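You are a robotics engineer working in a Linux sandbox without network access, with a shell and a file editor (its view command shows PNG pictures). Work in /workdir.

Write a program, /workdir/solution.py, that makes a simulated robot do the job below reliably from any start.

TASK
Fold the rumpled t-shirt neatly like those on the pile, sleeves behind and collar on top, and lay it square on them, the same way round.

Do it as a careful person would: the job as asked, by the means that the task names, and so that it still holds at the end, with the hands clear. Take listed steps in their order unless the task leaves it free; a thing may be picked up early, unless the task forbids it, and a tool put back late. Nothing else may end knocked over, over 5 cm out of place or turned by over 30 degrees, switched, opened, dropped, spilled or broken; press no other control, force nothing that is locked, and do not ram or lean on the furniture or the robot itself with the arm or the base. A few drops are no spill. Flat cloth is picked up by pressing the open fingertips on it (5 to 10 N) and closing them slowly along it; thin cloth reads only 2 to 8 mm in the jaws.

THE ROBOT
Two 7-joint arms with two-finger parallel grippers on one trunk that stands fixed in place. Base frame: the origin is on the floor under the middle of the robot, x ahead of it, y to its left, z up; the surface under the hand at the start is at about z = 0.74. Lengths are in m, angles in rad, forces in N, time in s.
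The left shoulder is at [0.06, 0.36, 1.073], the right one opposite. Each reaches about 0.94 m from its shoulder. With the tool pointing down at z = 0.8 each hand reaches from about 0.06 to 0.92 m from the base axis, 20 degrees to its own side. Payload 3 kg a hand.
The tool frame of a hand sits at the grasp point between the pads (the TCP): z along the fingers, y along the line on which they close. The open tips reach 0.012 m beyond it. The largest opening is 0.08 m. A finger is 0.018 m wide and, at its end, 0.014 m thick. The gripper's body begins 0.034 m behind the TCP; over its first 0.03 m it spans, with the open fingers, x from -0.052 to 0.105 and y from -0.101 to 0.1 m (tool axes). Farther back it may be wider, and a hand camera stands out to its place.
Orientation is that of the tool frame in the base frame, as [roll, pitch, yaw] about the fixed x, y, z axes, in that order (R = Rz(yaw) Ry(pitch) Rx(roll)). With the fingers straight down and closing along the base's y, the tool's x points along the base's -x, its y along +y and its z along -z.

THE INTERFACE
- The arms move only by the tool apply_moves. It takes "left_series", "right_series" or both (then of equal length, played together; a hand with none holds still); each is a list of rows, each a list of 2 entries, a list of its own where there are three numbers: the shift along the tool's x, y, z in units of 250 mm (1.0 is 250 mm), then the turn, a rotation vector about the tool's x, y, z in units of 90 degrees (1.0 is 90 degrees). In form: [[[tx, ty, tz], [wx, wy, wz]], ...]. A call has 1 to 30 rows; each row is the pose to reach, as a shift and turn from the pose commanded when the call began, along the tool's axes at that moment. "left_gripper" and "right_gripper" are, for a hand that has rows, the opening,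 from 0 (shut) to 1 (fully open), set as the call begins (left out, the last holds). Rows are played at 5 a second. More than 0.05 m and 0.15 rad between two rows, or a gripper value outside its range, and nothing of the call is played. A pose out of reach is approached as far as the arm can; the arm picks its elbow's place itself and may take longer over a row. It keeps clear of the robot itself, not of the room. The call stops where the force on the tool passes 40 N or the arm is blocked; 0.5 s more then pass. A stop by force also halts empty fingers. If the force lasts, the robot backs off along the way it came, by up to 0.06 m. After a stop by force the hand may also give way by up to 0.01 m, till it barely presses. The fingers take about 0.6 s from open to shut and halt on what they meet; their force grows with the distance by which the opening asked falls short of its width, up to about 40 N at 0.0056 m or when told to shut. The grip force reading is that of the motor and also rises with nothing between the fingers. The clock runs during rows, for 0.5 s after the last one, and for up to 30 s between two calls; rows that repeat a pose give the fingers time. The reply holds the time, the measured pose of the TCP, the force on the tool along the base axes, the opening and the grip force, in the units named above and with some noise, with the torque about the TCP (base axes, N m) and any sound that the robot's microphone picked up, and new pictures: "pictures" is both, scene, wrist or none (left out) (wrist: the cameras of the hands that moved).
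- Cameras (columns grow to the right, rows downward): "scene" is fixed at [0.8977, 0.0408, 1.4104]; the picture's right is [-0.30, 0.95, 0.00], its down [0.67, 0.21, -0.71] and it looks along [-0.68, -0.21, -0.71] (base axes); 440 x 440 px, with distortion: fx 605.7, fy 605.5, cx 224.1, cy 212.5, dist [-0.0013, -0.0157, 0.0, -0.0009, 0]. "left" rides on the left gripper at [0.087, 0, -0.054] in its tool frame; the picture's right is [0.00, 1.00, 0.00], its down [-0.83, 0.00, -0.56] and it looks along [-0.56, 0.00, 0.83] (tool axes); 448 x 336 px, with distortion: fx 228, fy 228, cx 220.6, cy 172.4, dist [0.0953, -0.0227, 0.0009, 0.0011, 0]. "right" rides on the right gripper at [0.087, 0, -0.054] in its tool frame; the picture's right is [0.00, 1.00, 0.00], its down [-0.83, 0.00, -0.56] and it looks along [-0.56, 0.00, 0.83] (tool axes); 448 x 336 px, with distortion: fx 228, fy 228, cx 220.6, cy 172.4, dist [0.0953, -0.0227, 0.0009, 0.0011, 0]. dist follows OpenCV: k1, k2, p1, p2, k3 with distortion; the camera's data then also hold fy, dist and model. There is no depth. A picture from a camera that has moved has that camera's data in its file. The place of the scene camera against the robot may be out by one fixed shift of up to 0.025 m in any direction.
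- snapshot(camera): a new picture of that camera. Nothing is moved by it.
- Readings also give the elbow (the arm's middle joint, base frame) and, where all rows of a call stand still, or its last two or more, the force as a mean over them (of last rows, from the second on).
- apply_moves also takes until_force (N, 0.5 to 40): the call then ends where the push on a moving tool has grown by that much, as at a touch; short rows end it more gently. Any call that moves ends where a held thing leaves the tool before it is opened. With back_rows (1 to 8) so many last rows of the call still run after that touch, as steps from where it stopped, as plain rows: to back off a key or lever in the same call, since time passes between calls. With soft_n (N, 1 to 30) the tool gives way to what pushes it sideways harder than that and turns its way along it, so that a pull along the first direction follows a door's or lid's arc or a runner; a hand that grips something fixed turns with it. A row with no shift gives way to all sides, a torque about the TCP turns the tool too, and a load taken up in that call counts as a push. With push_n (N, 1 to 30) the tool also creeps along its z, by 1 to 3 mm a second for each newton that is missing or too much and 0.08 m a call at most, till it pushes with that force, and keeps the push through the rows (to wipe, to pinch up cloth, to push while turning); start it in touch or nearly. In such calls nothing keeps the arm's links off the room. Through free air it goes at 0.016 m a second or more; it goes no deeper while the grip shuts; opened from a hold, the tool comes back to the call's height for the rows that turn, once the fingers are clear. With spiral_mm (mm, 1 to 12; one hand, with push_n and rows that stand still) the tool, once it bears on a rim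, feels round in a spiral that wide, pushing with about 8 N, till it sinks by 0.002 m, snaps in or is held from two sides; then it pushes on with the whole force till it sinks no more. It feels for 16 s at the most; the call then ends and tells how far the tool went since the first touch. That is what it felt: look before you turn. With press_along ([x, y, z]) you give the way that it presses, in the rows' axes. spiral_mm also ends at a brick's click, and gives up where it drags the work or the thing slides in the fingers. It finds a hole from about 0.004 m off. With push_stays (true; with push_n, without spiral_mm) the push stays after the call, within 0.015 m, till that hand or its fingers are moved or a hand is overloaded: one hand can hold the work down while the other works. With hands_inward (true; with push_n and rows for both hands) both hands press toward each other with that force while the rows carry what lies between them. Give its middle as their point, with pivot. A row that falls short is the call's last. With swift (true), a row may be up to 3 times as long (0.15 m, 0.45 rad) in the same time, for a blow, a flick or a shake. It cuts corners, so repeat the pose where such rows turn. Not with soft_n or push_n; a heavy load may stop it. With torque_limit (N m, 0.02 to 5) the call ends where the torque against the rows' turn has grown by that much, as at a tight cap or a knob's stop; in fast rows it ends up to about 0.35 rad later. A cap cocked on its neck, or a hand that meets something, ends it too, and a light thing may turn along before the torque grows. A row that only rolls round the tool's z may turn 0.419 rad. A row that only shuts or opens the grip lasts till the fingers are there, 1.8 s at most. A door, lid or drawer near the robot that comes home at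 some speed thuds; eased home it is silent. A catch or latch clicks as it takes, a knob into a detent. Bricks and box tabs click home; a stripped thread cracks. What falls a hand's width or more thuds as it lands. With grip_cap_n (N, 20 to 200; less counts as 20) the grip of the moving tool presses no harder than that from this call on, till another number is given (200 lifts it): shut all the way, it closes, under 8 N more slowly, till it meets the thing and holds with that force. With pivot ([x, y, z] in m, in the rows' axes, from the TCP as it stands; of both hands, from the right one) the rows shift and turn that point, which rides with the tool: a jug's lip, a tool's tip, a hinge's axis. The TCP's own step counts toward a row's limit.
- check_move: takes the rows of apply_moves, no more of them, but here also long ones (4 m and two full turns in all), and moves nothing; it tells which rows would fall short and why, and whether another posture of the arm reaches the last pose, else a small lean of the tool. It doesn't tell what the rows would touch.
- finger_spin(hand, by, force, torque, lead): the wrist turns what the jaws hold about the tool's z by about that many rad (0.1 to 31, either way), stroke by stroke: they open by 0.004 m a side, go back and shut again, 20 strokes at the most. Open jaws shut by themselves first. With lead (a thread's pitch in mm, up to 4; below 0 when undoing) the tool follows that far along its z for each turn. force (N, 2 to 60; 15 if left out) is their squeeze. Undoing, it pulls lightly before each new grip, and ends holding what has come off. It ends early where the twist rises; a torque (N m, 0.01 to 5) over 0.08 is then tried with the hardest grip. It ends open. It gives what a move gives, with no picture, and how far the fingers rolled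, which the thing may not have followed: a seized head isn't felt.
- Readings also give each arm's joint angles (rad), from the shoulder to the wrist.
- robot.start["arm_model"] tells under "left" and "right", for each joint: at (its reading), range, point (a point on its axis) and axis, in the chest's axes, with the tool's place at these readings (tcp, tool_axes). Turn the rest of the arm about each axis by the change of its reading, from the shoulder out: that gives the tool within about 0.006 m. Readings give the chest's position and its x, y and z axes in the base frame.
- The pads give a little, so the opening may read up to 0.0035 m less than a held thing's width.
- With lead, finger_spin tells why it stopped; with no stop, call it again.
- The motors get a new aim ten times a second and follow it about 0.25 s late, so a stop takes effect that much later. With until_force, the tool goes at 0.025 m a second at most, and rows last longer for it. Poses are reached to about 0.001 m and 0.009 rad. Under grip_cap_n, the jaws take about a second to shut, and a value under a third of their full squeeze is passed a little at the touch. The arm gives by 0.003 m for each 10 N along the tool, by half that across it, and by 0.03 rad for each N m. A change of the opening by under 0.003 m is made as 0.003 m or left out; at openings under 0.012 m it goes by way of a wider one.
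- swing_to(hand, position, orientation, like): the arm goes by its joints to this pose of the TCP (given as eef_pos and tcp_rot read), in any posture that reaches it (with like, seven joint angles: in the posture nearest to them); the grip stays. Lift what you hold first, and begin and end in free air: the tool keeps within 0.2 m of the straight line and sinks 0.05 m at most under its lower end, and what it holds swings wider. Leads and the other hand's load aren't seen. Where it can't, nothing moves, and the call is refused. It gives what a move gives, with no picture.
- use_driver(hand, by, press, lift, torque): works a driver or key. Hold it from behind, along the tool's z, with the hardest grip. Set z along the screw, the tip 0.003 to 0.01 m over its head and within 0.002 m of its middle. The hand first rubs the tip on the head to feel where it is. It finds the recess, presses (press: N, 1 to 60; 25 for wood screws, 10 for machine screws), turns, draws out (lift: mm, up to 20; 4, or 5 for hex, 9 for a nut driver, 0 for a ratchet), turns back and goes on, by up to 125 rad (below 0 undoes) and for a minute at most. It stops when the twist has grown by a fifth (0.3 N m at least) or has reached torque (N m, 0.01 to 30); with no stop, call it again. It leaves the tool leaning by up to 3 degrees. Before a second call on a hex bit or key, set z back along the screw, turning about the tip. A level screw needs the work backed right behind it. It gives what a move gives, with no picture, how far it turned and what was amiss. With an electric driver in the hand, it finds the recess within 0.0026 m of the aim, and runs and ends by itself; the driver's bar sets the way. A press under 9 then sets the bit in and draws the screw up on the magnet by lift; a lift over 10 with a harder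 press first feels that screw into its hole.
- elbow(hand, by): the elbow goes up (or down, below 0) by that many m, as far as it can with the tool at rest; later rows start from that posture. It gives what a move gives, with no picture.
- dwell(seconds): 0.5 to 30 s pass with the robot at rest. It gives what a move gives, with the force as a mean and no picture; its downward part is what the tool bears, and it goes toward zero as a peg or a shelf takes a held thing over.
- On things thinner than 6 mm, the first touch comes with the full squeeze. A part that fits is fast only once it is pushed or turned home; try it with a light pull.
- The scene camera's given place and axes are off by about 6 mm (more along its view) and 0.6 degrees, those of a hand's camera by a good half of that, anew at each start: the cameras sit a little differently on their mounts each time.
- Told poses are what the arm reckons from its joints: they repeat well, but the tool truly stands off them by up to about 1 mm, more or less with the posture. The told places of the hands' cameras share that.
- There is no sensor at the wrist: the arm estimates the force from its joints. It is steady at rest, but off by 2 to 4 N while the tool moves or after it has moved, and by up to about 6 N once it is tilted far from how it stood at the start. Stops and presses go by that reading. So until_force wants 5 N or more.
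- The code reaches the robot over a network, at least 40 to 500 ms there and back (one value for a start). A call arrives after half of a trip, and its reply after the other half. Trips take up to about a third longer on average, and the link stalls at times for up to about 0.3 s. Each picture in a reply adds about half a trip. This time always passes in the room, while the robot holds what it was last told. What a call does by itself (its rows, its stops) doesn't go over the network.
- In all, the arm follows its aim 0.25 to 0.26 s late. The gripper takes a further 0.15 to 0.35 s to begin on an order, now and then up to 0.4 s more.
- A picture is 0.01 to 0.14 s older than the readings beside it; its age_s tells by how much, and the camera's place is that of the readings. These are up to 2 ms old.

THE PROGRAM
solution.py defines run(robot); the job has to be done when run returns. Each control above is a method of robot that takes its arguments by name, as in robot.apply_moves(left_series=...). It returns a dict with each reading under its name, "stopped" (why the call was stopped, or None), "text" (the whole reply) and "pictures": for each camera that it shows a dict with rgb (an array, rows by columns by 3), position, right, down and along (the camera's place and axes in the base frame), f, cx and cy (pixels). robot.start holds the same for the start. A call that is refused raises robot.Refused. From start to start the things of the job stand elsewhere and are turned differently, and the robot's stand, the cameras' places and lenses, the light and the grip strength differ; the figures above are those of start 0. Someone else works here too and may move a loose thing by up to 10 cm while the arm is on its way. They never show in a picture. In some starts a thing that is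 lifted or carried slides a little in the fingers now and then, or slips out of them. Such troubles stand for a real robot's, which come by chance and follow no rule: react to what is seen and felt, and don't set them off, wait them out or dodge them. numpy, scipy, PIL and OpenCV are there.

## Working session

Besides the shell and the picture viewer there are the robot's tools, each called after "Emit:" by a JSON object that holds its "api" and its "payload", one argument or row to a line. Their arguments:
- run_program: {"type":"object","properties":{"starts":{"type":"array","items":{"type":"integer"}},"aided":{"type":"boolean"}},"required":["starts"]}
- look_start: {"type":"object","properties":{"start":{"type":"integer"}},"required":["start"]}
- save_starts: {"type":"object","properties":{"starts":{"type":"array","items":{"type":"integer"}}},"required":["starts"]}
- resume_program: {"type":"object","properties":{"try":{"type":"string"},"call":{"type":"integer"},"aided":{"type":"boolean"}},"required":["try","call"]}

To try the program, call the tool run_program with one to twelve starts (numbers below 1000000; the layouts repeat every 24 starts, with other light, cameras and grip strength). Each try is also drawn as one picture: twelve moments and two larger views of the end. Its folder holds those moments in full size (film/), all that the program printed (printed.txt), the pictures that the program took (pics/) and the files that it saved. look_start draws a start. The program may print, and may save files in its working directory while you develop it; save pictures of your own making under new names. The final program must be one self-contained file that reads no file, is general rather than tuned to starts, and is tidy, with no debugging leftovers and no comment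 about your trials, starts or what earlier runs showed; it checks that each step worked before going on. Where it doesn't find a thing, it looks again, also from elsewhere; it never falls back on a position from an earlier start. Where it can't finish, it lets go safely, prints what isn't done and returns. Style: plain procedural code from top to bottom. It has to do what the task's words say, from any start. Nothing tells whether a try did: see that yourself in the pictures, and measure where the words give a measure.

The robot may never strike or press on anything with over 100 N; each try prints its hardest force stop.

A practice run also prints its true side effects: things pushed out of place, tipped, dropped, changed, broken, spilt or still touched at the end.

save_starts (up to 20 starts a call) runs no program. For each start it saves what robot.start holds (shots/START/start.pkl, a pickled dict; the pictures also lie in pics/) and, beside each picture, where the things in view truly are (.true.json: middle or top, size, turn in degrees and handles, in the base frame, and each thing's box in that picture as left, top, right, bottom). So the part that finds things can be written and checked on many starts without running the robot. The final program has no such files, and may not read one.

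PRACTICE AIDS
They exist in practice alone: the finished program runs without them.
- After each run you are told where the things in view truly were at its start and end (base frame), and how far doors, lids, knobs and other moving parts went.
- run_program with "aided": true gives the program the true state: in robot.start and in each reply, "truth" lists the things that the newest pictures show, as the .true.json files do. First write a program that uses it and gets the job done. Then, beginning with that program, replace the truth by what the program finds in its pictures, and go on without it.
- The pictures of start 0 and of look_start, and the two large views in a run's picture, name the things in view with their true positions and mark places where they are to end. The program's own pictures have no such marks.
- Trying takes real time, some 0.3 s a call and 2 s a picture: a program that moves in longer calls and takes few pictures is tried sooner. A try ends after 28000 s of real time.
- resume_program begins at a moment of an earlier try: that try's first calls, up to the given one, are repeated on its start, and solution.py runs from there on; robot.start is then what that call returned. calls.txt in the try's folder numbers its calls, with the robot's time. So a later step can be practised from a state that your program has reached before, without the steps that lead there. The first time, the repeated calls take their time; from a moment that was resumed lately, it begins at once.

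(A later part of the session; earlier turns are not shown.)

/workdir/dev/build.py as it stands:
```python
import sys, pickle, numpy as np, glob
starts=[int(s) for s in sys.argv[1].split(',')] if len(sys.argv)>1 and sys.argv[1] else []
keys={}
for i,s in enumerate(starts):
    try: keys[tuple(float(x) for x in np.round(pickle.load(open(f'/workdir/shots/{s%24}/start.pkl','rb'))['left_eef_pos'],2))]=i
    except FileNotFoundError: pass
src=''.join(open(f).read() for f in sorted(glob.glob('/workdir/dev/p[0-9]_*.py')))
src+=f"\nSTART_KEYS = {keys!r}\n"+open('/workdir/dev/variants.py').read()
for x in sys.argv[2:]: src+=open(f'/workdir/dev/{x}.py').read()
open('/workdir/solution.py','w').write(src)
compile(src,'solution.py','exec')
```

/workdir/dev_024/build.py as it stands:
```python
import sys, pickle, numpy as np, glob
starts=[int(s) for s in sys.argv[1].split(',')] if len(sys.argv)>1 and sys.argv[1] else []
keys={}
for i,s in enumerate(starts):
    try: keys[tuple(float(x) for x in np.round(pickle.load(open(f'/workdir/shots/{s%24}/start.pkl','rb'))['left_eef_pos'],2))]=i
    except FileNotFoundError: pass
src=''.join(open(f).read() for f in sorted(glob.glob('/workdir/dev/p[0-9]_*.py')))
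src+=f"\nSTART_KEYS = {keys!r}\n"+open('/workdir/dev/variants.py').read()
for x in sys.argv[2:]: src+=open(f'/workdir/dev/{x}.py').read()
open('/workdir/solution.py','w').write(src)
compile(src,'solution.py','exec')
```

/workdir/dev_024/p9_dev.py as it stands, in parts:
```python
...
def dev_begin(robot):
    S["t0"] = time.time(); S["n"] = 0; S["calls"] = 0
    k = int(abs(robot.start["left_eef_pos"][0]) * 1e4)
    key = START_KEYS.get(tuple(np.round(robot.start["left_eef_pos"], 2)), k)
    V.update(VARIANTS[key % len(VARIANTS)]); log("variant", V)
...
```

```bash
cd /workdir; sed -n 331,800p dev/p3_steps.py
```

```text
    raise Trouble("no hand can get at the shirt")


# ---------------------------------------------------------------- folding

def flat_frame(view, fit):
    """The shirt's frame if it lies flat enough to be folded, else None."""
    if fit["cover"] < 0.8 or abs(wrap(fit["frame"][2] - SLANT)) > 13 or np.linalg.norm((fit["frame"] - S["bench"])[:2]) > 0.09:
        return None
    outline = view["outline"]
    neck, misfit = neck_of(outline, fit["frame"])
    uv = unplace(fit["frame"], outline)
    waist = place(fit["frame"], [np.mean([crossing(uv, 1, v).mean() for v in (0.32, 0.35, 0.38)]), 0.35])
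    frame = np.array([*neck, heading(neck - waist)])
    uv = unplace(frame, outline)
    hem = np.array([crossing(uv, 0, u)[1] for u in (-0.09, 0, 0.09)])
    width = np.array([np.ptp(crossing(uv, 1, v)) for v in (0.25, 0.31, 0.38)])
    shoulders = np.array([crossing(uv, 0, u)[0] for u in (-0.1, 0.1)])
    printed = view["printed"].sum() * RES ** 2 / S["pile"]["print_area"]
    log("flat?", *(np.round(x, 3).tolist() for x in (frame, misfit, hem, width, shoulders, printed)), "print at", np.round(unplace(frame, GRID[view["printed"]].mean(0)), 3))  #DEV
    good = (misfit < 0.007 and hem.min() > 0.393 and np.ptp(hem) < 0.028 and all(width > [0.28, 0.275, 0.25])
            and abs(shoulders - 0.026).max() < 0.018 and printed > 0.88)
    return frame if good else None


def fold_line(v):
    """How far from the middle the sides are folded; less at the hem, whose flaps spread when it is turned under."""
    return np.interp(v, [0.04, 0.41], [0.082, 0.078])


def tuck(frame, outline, s, drag):
    """Lifts the shirt along the fold line on side s, so that the side and its sleeve hang down, and lays it back on them."""
    uv, (u0, u1) = unplace(frame, outline), s * fold_line([0, LENGTH])
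    ends = place(frame, [[u0, crossing(uv, 0, u0)[0] + 0.022], [u1, crossing(uv, 0, u1)[1] - 0.02]])
    axis = heading(ends[0] - ends[1])
    pinch({"left": flat_pose("left", ends[0], axis + 180), "right": flat_pose("right", ends[1], axis)}, 0.036, 0.012)
    slack = 0.372 - np.linalg.norm(ends[0] - ends[1])
    out, taut = along(axis + 90 * s), np.clip(slack / 2, 0.004, 0.012) * along(axis)
    held = {hand: at(hand) + [*(SIDE[hand] * taut), 0, 0, 0, 0] for hand in HANDS}

    def path(*stages):
        return {hand: [q + [*(out * shift), up, 0, 0, 0] for shift, up in stages] for hand, q in held.items()}

    go(path((-0.03, 0.06), (-0.09, 0.125), (-0.15, 0.16)), step=0.025)
    if not all(holds(hand) and at(hand)[2] > held[hand][2] + 0.11 for hand in HANDS):
        raise Trouble("the side was not lifted")
    move(path((-0.10, 0.115), (drag / 2 - 0.05, 0.06), (drag - 0.024, 0.025), (drag - 0.012, 0.008)), step=0.025)
    let_go(HANDS, 0.032)


STATIONS = np.arange(0.06, 0.40, 0.03)


def sides_of(outline, frame):
    """The right and the left edge (u) at each station down the shirt."""
    uv = unplace(frame, outline)
    return median_filter([crossing(uv, 1, v) for v in STATIONS], (3, 1), mode="nearest").T


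def moved(frame, offsets, share=1.0):
    """The frame laid along a line that is given by its u at each station."""
    slope, offset = np.polyfit(STATIONS, offsets, 1)
    return np.array([*place(frame, [share * offset, 0]), frame[2] - np.degrees(slope)])


def fold_sides(frame, outline):
    """Folds both sides behind; gives the strip's frame and outline."""
    tuck(moved(frame, 0 * STATIONS - 0.004), outline, -1, 0.02)
    outline = find_shirt("side")["outline"]
    frame = np.array([*neck_of(outline, frame)[0], frame[2]])
    stray = sides_of(outline, frame)[0] + fold_line(STATIONS) + 0.002
    log("edge", np.round(stray, 3).tolist(), np.round(frame, 3).tolist())  #DEV
    if np.ptp(stray) > 0.035 or abs(stray[0]) > 0.02:
        raise Trouble("the first side did not fold straight")
    frame = moved(frame, stray, 0.4)
    tuck(frame, outline, 1, 0.008)
    view = find_shirt("side")
    outline = view["outline"]
    neck, misfit = neck_of(outline, frame)
    frame = np.array([*neck, frame[2]])
    frame = moved(frame, sides_of(outline, frame).mean(0))
    edges, uv, off_centre = sides_of(outline, frame), unplace(frame, outline), unplace(frame, neck)[0]
    log("strip", np.round(frame, 3).tolist(), "neck off", round(off_centre, 3), "misfit", round(misfit, 4), "v", np.round([uv[:, 1].min(), uv[:, 1].max()], 3),  #DEV
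        "print at", np.round(unplace(frame, GRID[view["printed"]].mean(0)), 3), round(view["printed"].sum() * RES ** 2 / S["pile"]["print_area"], 2), (edges * 1000).astype(int).tolist())  #DEV
    if abs(abs(edges) - fold_line(STATIONS) - 0.002).max() > 0.02 or abs(off_centre) > 0.02 or abs(uv[:, 1].max() - LENGTH) > 0.025:
        raise Trouble("the sides did not fold straight")
    return frame, outline


def lay_on_pile(frame, outline):
    """Lifts the strip by its middle, so that it hangs in two, and lays it on the pile with the collar's half on top."""
    measure_pile(view_pile("pile"))
    pile, top, fold = pile_frame(), S["pile"]["top"], FOLDED - 0.004
    frame = np.array([*place(frame, [crossing(unplace(frame, outline), 1, fold).mean(), 0]), frame[2]])
    # The hands pinch well inside the edges, where they hold the folded sides shut, and lean apart to make room.
    spots = {"left": 0.035, "right": -0.035}

    def pair(frame, v, z, left_lean, right_lean):
        leans = {"left": left_lean, "right": right_lean * along(frame[2])}
        return {hand: tip_pose(hand, place(frame, [spots[hand], v]), z, frame[2] - 90 * SIDE[hand], leans[hand]) for hand in HANDS}

    outward, level = 34 * along(heading(pile[:2] - shoulder("left")[:2]) - 90), -26 * along(pile[2])

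    def farthest(lean):
        """How near to the pile's far edge the left hand gets without leaning more than that."""
        poses = ((v, pair(pile, v, top + 0.205, outward, 0)["left"]) for v in np.arange(0.004, 0.14, 0.002))
        return next((v for v, q in poses if in_reach("left", q) and lean_of(q) < lean), 0.14)

    if farthest(45) > 0.02:
        spots = {hand: u + 0.008 for hand, u in spots.items()}
        pile[:2] = place(pile, [0.005, 0])
    first = farthest(V["lean"])
    last = FOLDED - 0.02 + max(0, first - 0.04) * 0.7
    log("first", first)  #DEV
    pinch(pair(frame, fold, S["table"], -V["ll"] * along(frame[2]), 27), V["mid"], 0.02)
    through([pair(frame, fold - on, S["table"] + up, -V["ll"] * along(frame[2]), 27)
             for on, up in ((0, 0.015), (0.10, 0.135), (0.16, 0.245), (0.12, 0.325))], step=0.025)
    through([pair(pile, first + 0.004, top + 0.25, outward, 22)], step=0.025, hold=3)
    if not all(holds(hand) for hand in HANDS):
        raise Trouble("the shirt slipped")
    path = ((first, 0.205, outward), ((first + last) / 2, 0.107, outward), (last - 0.017, 0.036, level), (last, 0.02, level))
    through([pair(pile, v, top + up, lean, 22) for v, up, lean in path], step=0.025)
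    let_go(HANDS, 0.036)


def on_pile():
    """The outline of the heap, and how far the top print lies off its proper place (u, v) and how much of it shows."""
    pic, pile = view_pile("end"), S["pile"]
    uv = unplace(pile_frame(), pile_shape(pic, pile["top"] + 0.015)["outline"])
    seen = pile_shape(pic, pile["top"] + 0.028)
    off = np.diff(unplace(pile_frame(), [pile["printed"], seen["printed"]]), axis=0)[0] + [0, 0.02]
    log("end uv", np.round(uv.min(0), 3), np.round(uv.max(0), 3), "print off", np.round(off, 3), round(seen["print_area"] / pile["print_area"], 2))  #DEV
    return uv, off, seen["print_area"] / pile["print_area"]


def draw_forward(off):
    """Pinches the folded shirt under the collar and draws it forward to the pile's far edge."""
    pile = pile_frame()
    pinch({"right": tip_pose("right", place(pile, [off[0], off[1] + V["pv"]]), S["pile"]["top"] + 0.012, pile[2] + 90)}, V["po"], 0.03)
    here = at("right")
    there = here + [*(along(pile[2]) * (off[1] + 0.004)), 0, 0, 0, 0]
    move({"right": [raised(here, 0.008), raised(there, 0.008), raised(there, 0.001)]}, step=0.012)
    let_go(["right"], V["po"] + 0.008)


def squared_up():
    """Whether the shirt lies neatly on the pile, once it has been drawn forward if it fell short."""
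    uv, off, shown = on_pile()
    if 0.013 < off[1] < 0.08 and abs(off[0]) < 0.02:
        draw_forward(off)
        uv, off, shown = on_pile()
    return (abs(uv[:, 0]).max() < 0.11 and uv[:, 1].min() > -0.022 and uv[:, 1].max() < FOLDED + 0.022
            and abs(off[0]) < 0.02 and abs(off[1]) < 0.018 and shown > 0.85)


def clear_pile():
    """Takes the shirt off the pile again, if it is felt to lie there."""
    pile = S["pile"]
    if height_at(pile["middle"], pile["top"] + 0.03) > pile["top"] + 0.003:
        pinch({"right": tip_pose("right", pile["middle"], pile["top"] + 0.01, 0)}, 0.05, 0.035)
        move({"right": raised(at("right"), 0.42)})
        draw_out("right")
        let_go(["right"])
        S["shirt"] = at("right")[:2] + [0, 0.18]


def set_down():
    """Gets the shirt out of the hands and onto the table after a step has gone wrong."""
    holding = sorted((hand for hand in HANDS if holds(hand) and at(hand)[2] > S["table"] + 0.07), key=lambda hand: -at(hand)[2])
    try:
        if holding:
            play({OTHER[holding[0]]: [at(OTHER[holding[0]])] * 4}, {OTHER[holding[0]]: 1})
            travel({OTHER[holding[0]]: parking(OTHER[holding[0]])})
            draw_out(holding[0])
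    except Trouble:
        pass
    go({hand: above_things(hand) for hand in HANDS}, grip={hand: 0.5 for hand in HANDS}, wait=5)


def job():
    survey()
    done = []
    for _ in range(30):
        if S["now"]["clock"] > V["limit"]: break  #DEV
        try:
            view = find_shirt("laid")
            fit = fit_pattern(view["outline"])
            face_up = shows_print(view, fit)
            log("fit", *(np.round(fit[k], 3) for k in ("frame", "score", "outside", "cover")), "up" if face_up else "down")  #DEV
            frame = flat_frame(view, fit) if face_up else None
            if frame is None:
                spread(view, fit, face_up, done)
                continue
            done.append("fold")
            log("== fold")  #DEV
            lay_on_pile(*fold_sides(frame, view["outline"]))
            if squared_up():
                log("== accepted")  #DEV
                if not V.get("back"):  #DEV
                    return True
            else: log("== rejected")  #DEV
            if not V.get("redo"): return False  #DEV
            clear_pile()
            if V.get("back"): view_pile("pile"); find_shirt("laid"); return False  #DEV
        except Trouble as trouble:
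            log("TROUBLE", trouble)  #DEV
            print("Trying again:", trouble)
            done.append("trouble")
            set_down()
    return False


def run(robot):
    S.update(robot=robot, now=robot.start, table=0.74, aside=0.0)
    S["aim"] = {hand: measured(hand) for hand in HANDS}
    dev_begin(robot)  #DEV
    try:
        finished = job()
    except (Trouble, robot.Refused) as trouble:
        log("FATAL", trouble)  #DEV
        print(trouble)
        finished = False
    except Exception:  #DEV
        import traceback; log(traceback.format_exc()); finished = False  #DEV
    for hand in HANDS:
        go({hand: [above_things(hand), parking(hand)]}, grip={hand: 1})
    print("The shirt lies folded on the pile." if finished else "Not done: the shirt does not lie neatly folded on the pile.")
```

Emit:
{"api": "save_starts", "payload": {
  "starts": [73,74,71,90,97,98,95,114,78,81,89,72]
}}

```text
shots/73: start.pkl, pics/000_scene.true.json, pics/000_right.true.json, pics/000_left.true.json
shots/74: start.pkl, pics/000_scene.true.json, pics/000_right.true.json, pics/000_left.true.json
shots/71: start.pkl, pics/000_scene.true.json, pics/000_right.true.json, pics/000_left.true.json
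shots/90: start.pkl, pics/000_scene.true.json, pics/000_right.true.json, pics/000_left.true.json
shots/97: start.pkl, pics/000_scene.true.json, pics/000_right.true.json, pics/000_left.true.json
shots/98: start.pkl, pics/000_scene.true.json, pics/000_right.true.json, pics/000_left.true.json
shots/95: start.pkl, pics/000_scene.true.json, pics/000_right.true.json, pics/000_left.true.json
shots/114: start.pkl, pics/000_scene.true.json, pics/000_right.true.json, pics/000_left.true.json
shots/78: start.pkl, pics/000_scene.true.json, pics/000_right.true.json, pics/000_left.true.json
shots/81: start.pkl, pics/000_scene.true.json, pics/000_right.true.json, pics/000_left.true.json
shots/89: start.pkl, pics/000_scene.true.json, pics/000_right.true.json, pics/000_left.true.json
shots/72: start.pkl, pics/000_scene.true.json, pics/000_right.true.json, pics/000_left.true.json
```

```bash
cd /workdir; cat dev/mock.py; cat dev/x_fin.py; cat dev/seq.sh; cat dev/endshow.py
```

```text
import sys, os, pickle, inspect, glob, numpy as np, cv2
os.makedirs('/workdir/tmp/mock',exist_ok=True); os.chdir('/workdir/tmp/mock')
sys.path.insert(0,'/workdir/dev'); import kin
G={}; exec(open('/workdir/solution.py').read(),G)
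from scipy.spatial.transform import Rotation as Rot
PILES={0:(.487,-.442),1:(.587,-.442),3:(.487,-.342),4:(.437,-.242),5:(.537,-.292),6:(.537,-.192),11:(.437,-.192),13:(.587,-.342),14:(.537,-.392),17:(.437,-.492),18:(.637,-.392)}
place,PAT,S=G['place'],G['PATTERN'],G['S']
PRINT=np.array([[-.05,.07],[.05,.07],[.05,.19],[-.05,.19]])
class Robot:
    class Refused(Exception): pass
    def __init__(s,k):
        s.start=pickle.load(open(f'/workdir/shots/{k}/start.pkl','rb')); s.pile=np.array(PILES[k]); s.t=0; s.msgs=[]
        s.p={h:np.array(s.start[h+'_eef_pos']) for h in G['HANDS']}; s.R={h:Rot.from_euler('xyz',s.start[h+'_tcp_rot']).as_matrix() for h in G['HANDS']}
        s.g={h:1 for h in G['HANDS']}; a=np.linspace(0,6.28,30); s.shirt=s.pile+[0.04,0.39]+0.11*np.c_[np.cos(a),np.sin(a)]; s.pr=None; s.onpile=False; s.lean=0
    def apply_moves(s,**k):
        who=[f.function for f in inspect.stack()[1:8]]; stopped=None; fz=0
        for h in G['HANDS']:
            if h+'_series' not in k: continue
            rows=k[h+'_series']; assert 1<=len(rows)<=30; n=len(rows); p0,R0=s.p[h],s.R[h]; s.g[h]=k.get(h+'_gripper',s.g[h]); assert 0<=s.g[h]<=1
            for t,w in rows:
                p=p0+R0@np.array(t)*.25; R=R0@Rot.from_rotvec(np.array(w)*np.pi/2).as_matrix()
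                if np.linalg.norm(p-s.p[h])>.05 or Rot.from_matrix(s.R[h].T@R).magnitude()>.15: s.msgs.append(f'ROWLIMIT {who}')
                z=R[:,2]; c=p-.207*z-G['shoulder'](h); st=np.hypot(c@z,np.linalg.norm(c-(c@z)*z)-.088)
                if not .215<st<.719: s.msgs.append(f'REACH {h} {st:.3f} {np.round(p,2)} {[w for w in who if w not in ("play","go","move","through","job","run")][:2]}')
                floor=.815 if abs(p[:2]-s.pile).max()<.08 else .752
                if p[2]<floor: p[2]=floor; fz=6
                s.p[h],s.R[h]=p,R
        s.t+=n*.2+1
        g=kin.gaps(*[kin.ik(h,s.p[h],s.R[h]) for h in G['HANDS']])[0]
        if g[0]<(.135 if 'lay_on_pile' in who else .13): s.msgs.append(f'GAP {g} {[w for w in who if w not in ("play","go","move","through","job","run")][:3]}')
        r=dict(stopped=stopped,clock=s.t,text='')
        for h in G['HANDS']: r.update({h+'_eef_pos':s.p[h].tolist(),h+'_tcp_rot':Rot.from_matrix(s.R[h]).as_euler('xyz').tolist(),h+'_ft_force':[0,0,fz],h+'_width':max(.003,.08*s.g[h]),h+'_grasp_force':40,h+'_elbow':[0,0,0],h+'_joint angles':[0]})
        L={f.function:f.frame.f_locals for f in inspect.stack()[1:9]}
        if 'draw_out' in who and 'untangle' in who:
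            h=L['draw_out']['hand']; sd=G['SIDE'][h]; s.shirt=s.p[h][:2]+np.array([[0,0],[.06,-.3*sd],[0,-(.36 if h=='right' else .46)*sd],[-.06,-.3*sd]]); s.pr=None
        if 'let_go' in who:
            l,rr=s.p['left'][:2],s.p['right'][:2]
            def by(A,B,poly,pr):
                f=np.array([0,0,G['heading'](l-rr)-G['heading'](np.subtract(A,B))-90]); f[:2]=(l+rr)/2-place(f,(np.array(A)+B)/2)
                s.f=f; s.shirt=place(f,poly); s.pr=place(f,PRINT) if pr else None
            if 'lay' in who and 'untangle' in who:
                s.n=getattr(s,'n',0)+1; by([.145,.42],[-.23,.12],np.array([p for p in PAT if p[1]<.12+(.23+p[0])*.8+.03]),s.n>1)
            elif 'lay' in who:
                n=L['spread']['name']
                if n=='side': by([.225,.12],[.125,.417],PAT,True)
                elif n=='hem': by([.125,.417],[-.125,.417],PAT,True)
                else: by([.15,.07],[-.15,.07],PAT,True)
            elif 'tuck' in who:
                sd=L['tuck']['s']; uv=G['unplace'](s.f,s.shirt); uv=G['resample'](uv)[0]; uv[:,0]=sd*np.minimum(sd*uv[:,0],G['fold_line'](uv[:,1])+.002); s.f[:2]=place(s.f,[sd*L['tuck']['drag'],0]); s.shirt=place(s.f,uv); s.pr=place(s.f,PRINT)
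            elif 'lay_on_pile' in who: s.shirt=None; s.pr=None
        return r
    def swing_to(s,hand,position,orientation,like):
        s.p[hand]=np.array(position); s.R[hand]=Rot.from_euler('xyz',orientation).as_matrix(); s.t+=2.5
        return s.apply_moves(**{hand+'_series':[[[0,0,0],[0,0,0]]]})
    def elbow(s,hand,by): return s.apply_moves(**{hand+'_series':[[[0,0,0],[0,0,0]]]})
    def snapshot(s,camera):
        R=s.R[camera]; pic=dict(s.start['pictures'][camera]); pic.update(position=s.p[camera]+R@[.087,0,-.054],right=R@[0,1,0],down=R@[-.829,0,-.559],along=R@[-.559,0,.829],dist=[0]*5)
        im=np.full((336,448,3),50,np.uint8)
        def poly(xy,z,col):
            d=np.c_[xy,np.full(len(xy),z)]-pic['position']; w=np.maximum(d@pic['along'],.02)
            cv2.fillPoly(im,[np.round(np.c_[d@pic['right']/w*pic['f']+pic['cx'],d@pic['down']/w*pic['fy']+pic['cy']]).astype(np.int32)],col)
        poly(s.pile+[[-.23,-.18],[.47,-.18],[.47,1.2],[-.23,1.2]],.74,(200,200,200))
        if s.shirt is not None: poly(s.shirt,.744,(30,120,120))
        if s.pr is not None: poly(s.pr,.744,(230,230,220))
        pf=np.array([s.pile[0]+.1145,s.pile[1],0])
        poly(place(pf,[[-.09,.013],[.09,.013],[.09,.229],[-.09,.229]]),.795,(30,120,120)); poly(place(pf,PRINT),.8,(230,230,220))
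        pic['rgb']=im; return dict(pictures={camera:pic})
for k in (map(int,sys.argv[1].split(',')) if len(sys.argv)>1 else PILES):
    if os.path.exists('log.txt'): os.remove('log.txt')
    S.clear(); r=Robot(k); G['run'](r); L=open('log.txt').read().split('\n')
    print(k,'t',round(r.t),[l for l in L if l[:2]=='==' or l[:5] in('TROUB','FATAL','first','span ')]); print('   ',*list(dict.fromkeys(r.msgs))[:5],sep='\n    ') if r.msgs else 0
    if any('Traceback' in l for l in L): print('\n'.join(L[-12:]))

def lay_on_pile2(frame, edges):
    fold = FOLDED - 0.004 + E.get("dfold", 0)
    span, hands = E["span"], E.get("hands", HANDS)

    def pair(frame, v, z, lean):
        leans = {"left": lean, "right": E["lean"] * along(frame[2])}
        return {hand: tip_pose(hand, place(frame, [SIDE[hand] * span / 2, v]), z, frame[2] - 90 * SIDE[hand], leans[hand]) for hand in hands}

    apart = -E["lean"] * along(frame[2])
    pinch(pair(frame, fold, S["table"], apart), E["opening"], 0.016)
    through([pair(frame, fold - on, S["table"] + up, apart) for on, up in ((0, 0.015), (0.10, 0.135), (0.16, 0.245), (0.12, 0.325))], step=0.025)
    pile, top = pile_frame(), S["pile"]["top"]
    outward, level = 34 * along(heading(pile[:2] - shoulder("left")[:2]) - 90), -26 * along(pile[2])
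    first = 0.012
    last = FOLDED - 0.012
    through([pair(pile, first + 0.004, top + 0.25, outward)], step=0.025, hold=3)
    shot(["right"], "hang")
    path = ((first, 0.205, outward), ((first + last) / 2, 0.107, outward), (last - 0.017, 0.036, level), (last, 0.018, level))
    through([pair(pile, v, top + up, lean) for v, up, lean in path], step=0.025)
    let_go(hands, 0.036)


def job():
    S.update(table=0.7413, near=0.318, aside=0.149, bench=np.array([0.78, 0.268, 16]), pile=dict(middle=np.array([0.537, -0.192]), top=TOP))
    measure_pile(picture("right", "pile"))
    log("exp", E)
    lay_on_pile2(np.array([0.774, 0.26, 19.773]), None)
    return lies_square()
TOP = 0.8005
for d in $(ls -d runs/$1_* | sort -t t -k3 -n); do echo "${d##*start}: $(grep '^==\|^TROUB\|^length\|^FATAL\|^Trace\|^REFUS' $d/log.txt | sed 's/== //; s/length //; s/TROUBLE \(.\{0,22\}\).*/T(\1)/; s/REFUSED.*/REFUSED/' | tr '\n' ' ') $(grep -c SHORT $d/log.txt)S"; done
import sys,glob,pickle,re
args=sys.argv[1:]; sys.argv=['x']
exec(open('/workdir/dev/show.py').read().split("if __name__")[0])
exec(open('/workdir/dev/p3_steps.py').read())
ims=[]
def corners(d):
    for t in d['truth'] or []:
        if 'folded' not in t['name'] and 'shirt' in t['name']:
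            return t
for run in args[0].split(','):
  for dd in sorted(glob.glob(f'/workdir/runs/{run}_*'),key=lambda d:int(re.findall(r'\d+',d.split('start')[-1])[0])):
    for f in sorted(glob.glob(dd+'/*_end_*.pkl')):
        d=pickle.load(open(f,'rb')); S.update(d['S']); pf=pile_frame()
        top=map_of(d['pic'],S['pile']['top']+0.015)
        k=3; c=to_px(S['pile']['middle']).astype(int)
        im=cv2.resize(top[c[1]-75:c[1]+75,c[0]-72:c[0]+72],None,fx=k,fy=k,interpolation=cv2.INTER_CUBIC)
        im=np.clip(im*(235/max(np.percentile(im,85),60)),0,255).astype(np.uint8)[:,:,::-1].copy()
        P=lambda xy:((to_px(xy)-c+[72,75]+0.5)*k).astype(np.int32)
        cv2.polylines(im,[P(place(pf,[[-.0945,0],[.0945,0],[.0945,FOLDED],[-.0945,FOLDED]]))],True,(0,0,255),1)
        cv2.putText(im,dd.split('/')[-1].replace('start',''),(2,22),0,0.8,(0,0,255),2)
        ims.append(cv2.resize(im,None,fx=int(args[2])/450,fy=int(args[2])/450,interpolation=cv2.INTER_AREA))
        if len(args)>3:
            for g in sorted(glob.glob(dd+'/*.pkl')):
                if re.search('hang|end',g):
                    t=corners(pickle.load(open(g,'rb')))
                    if t:
                        key=[k for k in t if 'corner' in k][0]
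                        pts=np.array(t[key]); print(g.split('runs/')[1][:-4],[(*np.round(unplace(pf,p[:2])*1000).astype(int).tolist(),int(p[2]*1000)) for p in pts])
            print('   ',[l.strip()[-130:] for l in open(dd+'/log.txt') if l.startswith('strip')][-1:])
mont(ims,'/workdir/tmp/m.png',int(args[1]),int(args[2]))
```

```bash
cd /workdir; sed -i 's#shots/{s%24}#shots/{s}#' dev/build.py
cat > dev/variants.py <<'E'
BASE = dict(lean=68, ll=26, mid=0.06, pv=0.06, po=0.035, limit=380, shots=1)
VARIANTS = [dict(BASE, **v) for v in (
    dict(), dict(lean=56), dict(ll=19, mid=0.07, pv=0.09), dict(pv=0.09),
    dict(lean=56, ll=19, mid=0.07, pv=0.09), dict(lean=56, mid=0.07), dict(lean=62, pv=0.09), dict(lean=56, mid=0.07),
    dict(ll=19, back=1, redo=1), dict(ll=19, mid=0.07, back=1, redo=1), dict(ll=19, mid=0.07), dict(ll=19))]
E
python3 dev/build.py "73,74,71,90,97,98,95,114,78,81,89,72"; grep START_KEYS\ = solution.py; time python3 dev/mock.py
```

```text
START_KEYS = {(0.53, 0.21, 1.07): 0, (0.57, 0.27, 1.01): 1, (0.5, 0.19, 1.07): 2, (0.64, 0.27, 1.06): 11, (0.51, 0.19, 1.01): 4, (0.54, 0.25, 1.06): 5, (0.6, 0.19, 1.1): 6, (0.47, 0.28, 1.1): 7, (0.38, 0.38, 1.01): 8, (0.43, 0.47, 1.0): 9, (0.57, 0.18, 1.09): 10}
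Not done: the shirt does not lie neatly folded on the pile.
0 t 311 ['== untangle right', 'span 0.542 back 0.37', '== turn right', 'span 0.542 back 0.37', '== shoulders', 'span 0.302 back 0.45', '== fold', 'first 0.004', '== rejected']
   
    GAP (0.134, 'cam', 'cam') ['lay_on_pile']
    GAP (0.129, 'cam', 'cam') ['lay_on_pile']
    GAP (0.129, 'cam', 'cam') ['let_go', 'lay_on_pile']
Not done: the shirt does not lie neatly folded on the pile.
1 t 310 ['== untangle right', 'span 0.542 back 0.37', '== turn right', 'span 0.542 back 0.37', '== shoulders', 'span 0.302 back 0.45', '== fold', 'first 0.068', '== rejected']
   
    GAP (0.134, 'hand', 'hand') ['swing_to', 'swing', 'swing_all']
    GAP (0.134, 'cam', 'cam') ['lay_on_pile']
    GAP (0.129, 'cam', 'cam') ['lay_on_pile']
    GAP (0.129, 'cam', 'cam') ['let_go', 'lay_on_pile']
Not done: the shirt does not lie neatly folded on the pile.
3 t 311 ['== untangle right', 'span 0.542 back 0.37', '== turn right', 'span 0.542 back 0.37', '== shoulders', 'span 0.302 back 0.45', '== fold', 'first 0.004', '== rejected']
   
    GAP (0.134, 'cam', 'cam') ['lay_on_pile']
    GAP (0.128, 'hand', 'hand') ['lay_on_pile']
    GAP (0.129, 'cam', 'cam') ['lay_on_pile']
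    GAP (0.129, 'cam', 'cam') ['let_go', 'lay_on_pile']
Not done: the shirt does not lie neatly folded on the pile.
4 t 286 ['== untangle right', 'span 0.542 back 0.37', '== turn left', 'span 0.542 back 0.37', '== shoulders', 'span 0.302 back 0.45', '== fold', 'first 0.004', '== rejected']
   
    GAP (0.126, 'cam', 'cam') ['swing_to', 'swing', 'swing_all']
    GAP (0.127, 'cam', 'cam') ['pinch', 'lay_on_pile']
    GAP (0.127, 'cam', 'cam') ['elbow', 'drop_elbow', 'pinch']
    GAP (0.126, 'cam', 'cam') ['lay_on_pile']
    GAP (0.126, 'hand', 'hand') ['lay_on_pile']
Not done: the shirt does not lie neatly folded on the pile.
5 t 285 ['== untangle right', 'span 0.542 back 0.37', '== turn left', 'span 0.542 back 0.37', '== shoulders', 'span 0.302 back 0.45', '== fold', 'first 0.004', '== rejected']
   
    GAP (0.134, 'cam', 'cam') ['lay_on_pile']
    GAP (0.126, 'hand', 'hand') ['lay_on_pile']
    GAP (0.129, 'cam', 'cam') ['lay_on_pile']
    GAP (0.129, 'cam', 'cam') ['let_go', 'lay_on_pile']
Trying again: the shirt was not found
Trying again: the shirt was not found
Trying again: the shirt was not found
Trying again: the shirt was not found
Trying again: the shirt was not found
Not done: the shirt does not lie neatly folded on the pile.
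6 t 389 ['== untangle right', 'span 0.542 back 0.37', '== turn left', 'span 0.542 back 0.37', '== shoulders', 'span 0.302 back 0.45', '== fold', 'first 0.004', '== rejected', 'TROUBLE the shirt was not found', 'TROUBLE the shirt was not found', 'TROUBLE the shirt was not found', 'TROUBLE the shirt was not found', 'TROUBLE the shirt was not found']
   
    GAP (0.126, 'cam', 'cam') ['swing_to', 'swing', 'swing_all']
    GAP (0.127, 'cam', 'cam') ['pinch', 'lay_on_pile']
    GAP (0.127, 'cam', 'cam') ['elbow', 'drop_elbow', 'pinch']
    GAP (0.128, 'hand', 'hand') ['lay_on_pile']
    GAP (0.123, 'hand', 'hand') ['lay_on_pile']
Trying again: the shirt was not found
Trying again: the shirt was not found
Trying again: the shirt was not found
Trying again: the shirt was not found
Trying again: the shirt was not found
Not done: the shirt does not lie neatly folded on the pile.
11 t 392 ['== untangle right', 'span 0.542 back 0.37', '== turn left', 'span 0.542 back 0.37', '== shoulders', 'span 0.302 back 0.45', '== fold', 'first 0.004', '== rejected', 'TROUBLE the shirt was not found', 'TROUBLE the shirt was not found', 'TROUBLE the shirt was not found', 'TROUBLE the shirt was not found', 'TROUBLE the shirt was not found']
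   
    GAP (0.125, 'hand', 'hand') ['lay_on_pile']
    GAP (0.121, 'hand', 'hand') ['lay_on_pile']
    GAP (0.121, 'hand', 'hand') ['let_go', 'lay_on_pile']
Trying again: the shirt was not found
Trying again: the shirt was not found
Trying again: the shirt was not found
Not done: the shirt does not lie neatly folded on the pile.
13 t 386 ['== untangle right', 'span 0.542 back 0.37', '== turn right', 'span 0.542 back 0.37', '== shoulders', 'span 0.302 back 0.45', '== fold', 'first 0.004', '== rejected', 'TROUBLE the shirt was not found', 'TROUBLE the shirt was not found', 'TROUBLE the shirt was not found']
   
    GAP (0.134, 'hand', 'hand') ['swing_to', 'swing', 'swing_all']
    GAP (0.134, 'cam', 'cam') ['lay_on_pile']
    GAP (0.129, 'cam', 'cam') ['lay_on_pile']
    GAP (0.129, 'cam', 'cam') ['let_go', 'lay_on_pile']
Trying again: the shirt was not found
Trying again: the shirt was not found
Trying again: the shirt was not found
Not done: the shirt does not lie neatly folded on the pile.
14 t 385 ['== untangle right', 'span 0.542 back 0.37', '== turn right', 'span 0.542 back 0.37', '== shoulders', 'span 0.302 back 0.45', '== fold', 'first 0.004', '== rejected', 'TROUBLE the shirt was not found', 'TROUBLE the shirt was not found', 'TROUBLE the shirt was not found']
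   
    GAP (0.126, 'cam', 'cam') ['swing_to', 'swing', 'swing_all']
    GAP (0.127, 'cam', 'cam') ['pinch', 'lay_on_pile']
    GAP (0.127, 'cam', 'cam') ['elbow', 'drop_elbow', 'pinch']
    GAP (0.126, 'cam', 'cam') ['lay_on_pile']
    GAP (0.129, 'cam', 'cam') ['lay_on_pile']
Trying again: the shirt was not found
Trying again: the shirt was not found
Trying again: the shirt was not found
Not done: the shirt does not lie neatly folded on the pile.
17 t 388 ['== untangle right', 'span 0.542 back 0.37', '== turn right', 'span 0.542 back 0.37', '== shoulders', 'span 0.302 back 0.45', '== fold', 'first 0.01', '== rejected', 'TROUBLE the shirt was not found', 'TROUBLE the shirt was not found', 'TROUBLE the shirt was not found']
   
    GAP (0.134, 'cam', 'cam') ['lay_on_pile']
    GAP (0.128, 'cam', 'cam') ['lay_on_pile']
    GAP (0.129, 'cam', 'cam') ['let_go', 'lay_on_pile']
Trying again: the shirt was not found
Trying again: the shirt was not found
Trying again: the shirt was not found
Not done: the shirt does not lie neatly folded on the pile.
18 t 390 ['== untangle right', 'span 0.542 back 0.37', '== turn right', 'span 0.542 back 0.37', '== shoulders', 'span 0.302 back 0.45', '== fold', 'first 0.066', '== rejected', 'TROUBLE the shirt was not found', 'TROUBLE the shirt was not found', 'TROUBLE the shirt was not found']
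   
    GAP (0.134, 'cam', 'cam') ['swing_to', 'swing', 'swing_all']
    GAP (0.129, 'cam', 'cam') ['lay_on_pile']
    GAP (0.129, 'cam', 'cam') ['let_go', 'lay_on_pile']
real	0m57.017s
user	0m55.090s
sys	0m2.478s
```

```bash
cd /workdir; sed -i "s/\['left_eef_pos'\],2))/['left_eef_pos'],3))/" dev/build.py; sed -i 's/robot.start\["left_eef_pos"\], 2)/robot.start["left_eef_pos"], 3)/' dev/p9_dev.py; python3 dev/build.py "73,74,71,90,97,98,95,114,78,81,89,72"; grep START_KEYS\ = solution.py; sed -n '/^def lay_on_pile/,/^def lies/p' dev_024/p3_steps.py; cat dev/kin.py
```

```text
START_KEYS = {(0.528, 0.209, 1.071): 0, (0.574, 0.274, 1.01): 1, (0.501, 0.191, 1.067): 2, (0.636, 0.273, 1.055): 3, (0.509, 0.194, 1.005): 4, (0.535, 0.245, 1.056): 5, (0.599, 0.191, 1.103): 6, (0.47, 0.278, 1.098): 7, (0.381, 0.382, 1.006): 8, (0.43, 0.466, 1.004): 9, (0.566, 0.18, 1.093): 10, (0.639, 0.268, 1.059): 11}
def lay_on_pile(frame, outline):
    """Lifts the strip by its middle, so that it hangs in two, and lays it on the pile with the collar's half on top."""
    measure_pile(view_pile("pile"))
    pile, top, fold = pile_frame(), S["pile"]["top"], FOLDED - 0.004
    frame = np.array([*place(frame, [crossing(unplace(frame, outline), 1, fold).mean(), 0]), frame[2]])
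    # The hands pinch well inside the edges, where they hold the folded sides shut, and lean apart to make room.
    spots = {"left": V["span"] / 2, "right": -V["span"] / 2}

    def pair(frame, v, z, left_lean, right_lean):
        leans = {"left": left_lean, "right": right_lean * along(frame[2])}
        return {hand: tip_pose(hand, place(frame, [spots[hand], v]), z, frame[2] - 90 * SIDE[hand], leans[hand]) for hand in HANDS}

    outward, level = 34 * along(heading(pile[:2] - shoulder("left")[:2]) - 90), -26 * along(pile[2])

    def farthest():
        return next((v for v in np.arange(0.004, 0.09, 0.002) if in_reach("left", pair(pile, v, top + 0.205, outward, 0)["left"])), 0.09)

    if farthest() > 0.04:
        spots = {hand: u + 0.008 for hand, u in spots.items()}
        pile[:2] = place(pile, [0.005, 0])
    first = farthest()
    last = FOLDED - 0.018 + min(first / 3, 0.016)
    log("first", first)  #DEV
    pinch(pair(frame, fold, S["table"], -17 * along(frame[2]), 29), V["mid"], 0.02)
    through([pair(frame, fold - on, S["table"] + up, -17 * along(frame[2]), 29)
             for on, up in ((0, 0.015), (0.10, 0.135), (0.16, 0.245), (0.12, 0.325))], step=0.025)
    through([pair(pile, first + 0.004, top + 0.25, outward, 22)], step=0.025, hold=3)
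    shot(["right"], "hang")  #DEV
    path = ((first, 0.205, outward), ((first + last) / 2, 0.107, outward), (last - 0.017, 0.036, level), (last, 0.018, level))
    through([pair(pile, v, top + up, lean, 22) for v, up, lean in path], step=0.025)
    let_go(HANDS, 0.036)


def lies_square():
import pickle, numpy as np
from scipy.spatial.transform import Rotation as Rot
M=pickle.load(open('/workdir/shots/0/start.pkl','rb'))['arm_model']; CH=np.array([0,0,1.073])
def rod(a,t):
    K=np.array([[0,-a[2],a[1]],[a[2],0,-a[0]],[-a[1],a[0],0]]); return np.eye(3)+np.sin(t)*K+(1-np.cos(t))*K@K
def fk(h,q):
    m=M[h]; R=np.eye(3); t=np.zeros(3); P=[];A=[]
    for i in range(7):
        a=np.array(m['axis'][i]); a/=np.linalg.norm(a); p=np.array(m['point'][i])
        P.append(R@p+t+CH); A.append(R@a)
        Ri=rod(a,q[i]-m['at'][i]); t=t+R@(p-Ri@p); R=R@Ri
    return np.array(P),np.array(A),R@np.array(m['tcp'])+t+CH,R@np.array(m['tool_axes']).T
def ik(h,p,R,q0=None):
    sd=1 if h=='left' else -1
    az=-sd*np.arctan2(p[1]-.36*sd,p[0]-.06)
    q=np.array([az,.3,0,2,0,.8,-.785]) if q0 is None else np.array(q0)
    if q0 is None:
        yaw=np.arctan2(-R[1,0],-R[0,0]); e=-sd*az-sd*np.pi/4; q[6]+=sd*((yaw-e+np.pi)%(2*np.pi)-np.pi)
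    q[2]=0
    for _ in range(40):
        P,A,t,Rt=fk(h,q); e=np.r_[p-t,0.3*Rot.from_matrix(R@Rt.T).as_rotvec()]
        if np.linalg.norm(e)<1e-3: break
        J=np.vstack([np.cross(A,t-P).T,0.3*A.T]); J[:,2]=0
        d=J.T@np.linalg.solve(J@J.T+1e-4*np.eye(6),e); q+=d*min(1,.4/abs(d).max()); q[3]=max(q[3],.5)
    return q
def chain(h,q):
    P,A,t,R=fk(h,q); z=R[:,2]
    seg={'upper':(P[1],P[2]),'fore':(P[3],P[4]),'wrist':(P[4],t-.207*z),'flange':(t-.26*z,t-.1*z),
         'hand':(t-.06*z-.07*R[:,1],t-.06*z+.07*R[:,1]),'cam':(t-.06*z,t-.06*z+.08*R[:,0])}
    return {k:a+(b-a)*np.linspace(0,1,12)[:,None] for k,(a,b) in seg.items()}
def gaps(ql,qr):
    L,R=chain('left',ql),chain('right',qr)
    return sorted((round(float(np.linalg.norm(a[:,None]-b[None],axis=2).min()),3),k,l) for k,a in L.items() for l,b in R.items())
if __name__=='__main__':
    import glob,re
    for f in sorted(glob.glob('/workdir/runs/0[12][089]_*/log.txt')):
        seen=set()
        for l in open(f):
            if 'SHORT' in l and ('40 N' not in l or 'other arm' in l) and '[[' in l:
                q=eval(l[l.rindex('[['):]); g=gaps(*q)
                if g[0] in seen or g[0][0]>.25: continue
                seen.add(g[0]); print(f.split('/')[-2][:3]+f.split('start')[1][:2],l.split()[0],l.split()[1][:14],'LIM' if max(abs(q[0][0]),abs(q[1][0]),abs(q[0][2]))>2.84 else '','HIT' if '40 N' in l else '',g[:2])
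```

```bash
cd /workdir; grep -h "lay_on_pile" runs/024_start53/log.txt | cut -c1-330; echo;  grep -h "lay_on_pile" runs/024_start57/log.txt | cut -c1-420
```

```text
#115 pinch<lay_on_pile t=298.5/3012 | r [0.572, 0.059, 0.76] [101, 29, 6] F[0.2, 0.5, 8.6] w=0.005 g=43.2 j[0.2, 0.8, 0.4, 1.8, 0.5, 0.4, -1.7] | l [0.556, 0.143, 0.758] [-79, -17, -3] F[0.6, -0.2, 7.4] w=0.0057 g=43.3 j[0.0, 0.6, 0.4, 2.3, 0.4, 0.2, -1.5]
#116 through<lay_on_pile t=303.1/3066 | l [0.673, 0.164, 1.074] [-79, -17, -3] F[1.6, 0.0, 0.4] w=0.0055 g=43.1 j[-0.1, 0.2, 0.4, 1.8, 0.2, 1.0, -1.2] | r [0.688, 0.085, 1.075] [101, 29, 5] F[1.2, -0.1, 3.5] w=0.005 g=42.6 j[0.3, 0.7, 0.3, 1.2, 0.3, 1.1, -1.3]
#117 through<lay_on_pile t=307.7/3114 | l [0.64, -0.251, 1.056] [-89, -25, -23] F[1.7, -1.0, 1.1] w=0.0055 g=43.4 j[0.6, 0.7, 0.3, 1.3, -0.3, 0.6, -0.6] | r [0.645, -0.331, 1.058] [91, 22, 0] F[0.4, -0.1, 3.2] w=0.005 g=43.0 j[-0.1, 0.1, 0.1, 1.9, 0.4, 1.1, -1.8]
#119 through<lay_on_pile t=311.3/3168 | l [0.442, -0.255, 0.828] [-89, -26, -1] F[0.8, 0.8, 5.1] w=0.0055 g=43.2 j[0.5, 0.8, 0.5, 1.8, -0.2, 0.3, -0.5] | r [0.441, -0.335, 0.828] [91, 22, 0] F[4.8, 1.3, 7.7] w=0.005 g=43.0 j[-0.1, 0.1, 0.2, 2.7, 0.9, 0.5, -2.4]
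#120 let_go<lay_on_pile t=314.9/3216 | l [0.442, -0.255, 0.925] [-89, -26, -1] F[0.7, -0.9, -0.1] w=0.0365 g=0.0 j[0.5, 0.6, 0.6, 1.8, -0.2, 0.4, -0.5] | r [0.44, -0.334, 0.926] [91, 22, 0] F[0.5, 0.7, 2.7] w=0.036 g=0.0 j[-0.2, -0.2, 0.1, 2.7, 0.6, 0.7, -2.1]

#82 pinch<lay_on_pile t=215.0/1941 | r [0.566, 0.138, 0.759] [102, 28, 5] F[-2.8, -1.6, 6.9] w=0.0053 g=27.1 j[0.4, 0.9, 0.4, 1.7, 0.4, 0.4, -1.5] | l [0.542, 0.238, 0.759] [-77, -16, -4] F[0.8, -1.2, 6.7] w=0.0062 g=19.7 j[0.0, 0.5, 0.2, 2.4, 0.8, 0.2, -1.9]
#83 through<lay_on_pile t=216.0/1970 | l [0.54, 0.238, 0.76] [-77, -17, -4] F[1.2, 1.4, -0.2] w=0.0062 g=19.6 j[0.0, 0.5, 0.3, 2.4, 0.8, 0.2, -1.9] | r [0.564, 0.14, 0.761] [102, 29, 6] F[-1.2, 0.0, -0.1] w=0.0052 g=26.8 j[0.4, 0.9, 0.4, 1.7, 0.4, 0.4, -1.5] SHORT stopped in row 2 (right hand): the arm was blocked (forearm on the other arm); the commanded pose is now the measured one want {'left': [0.658, 0.257, 1.07
```

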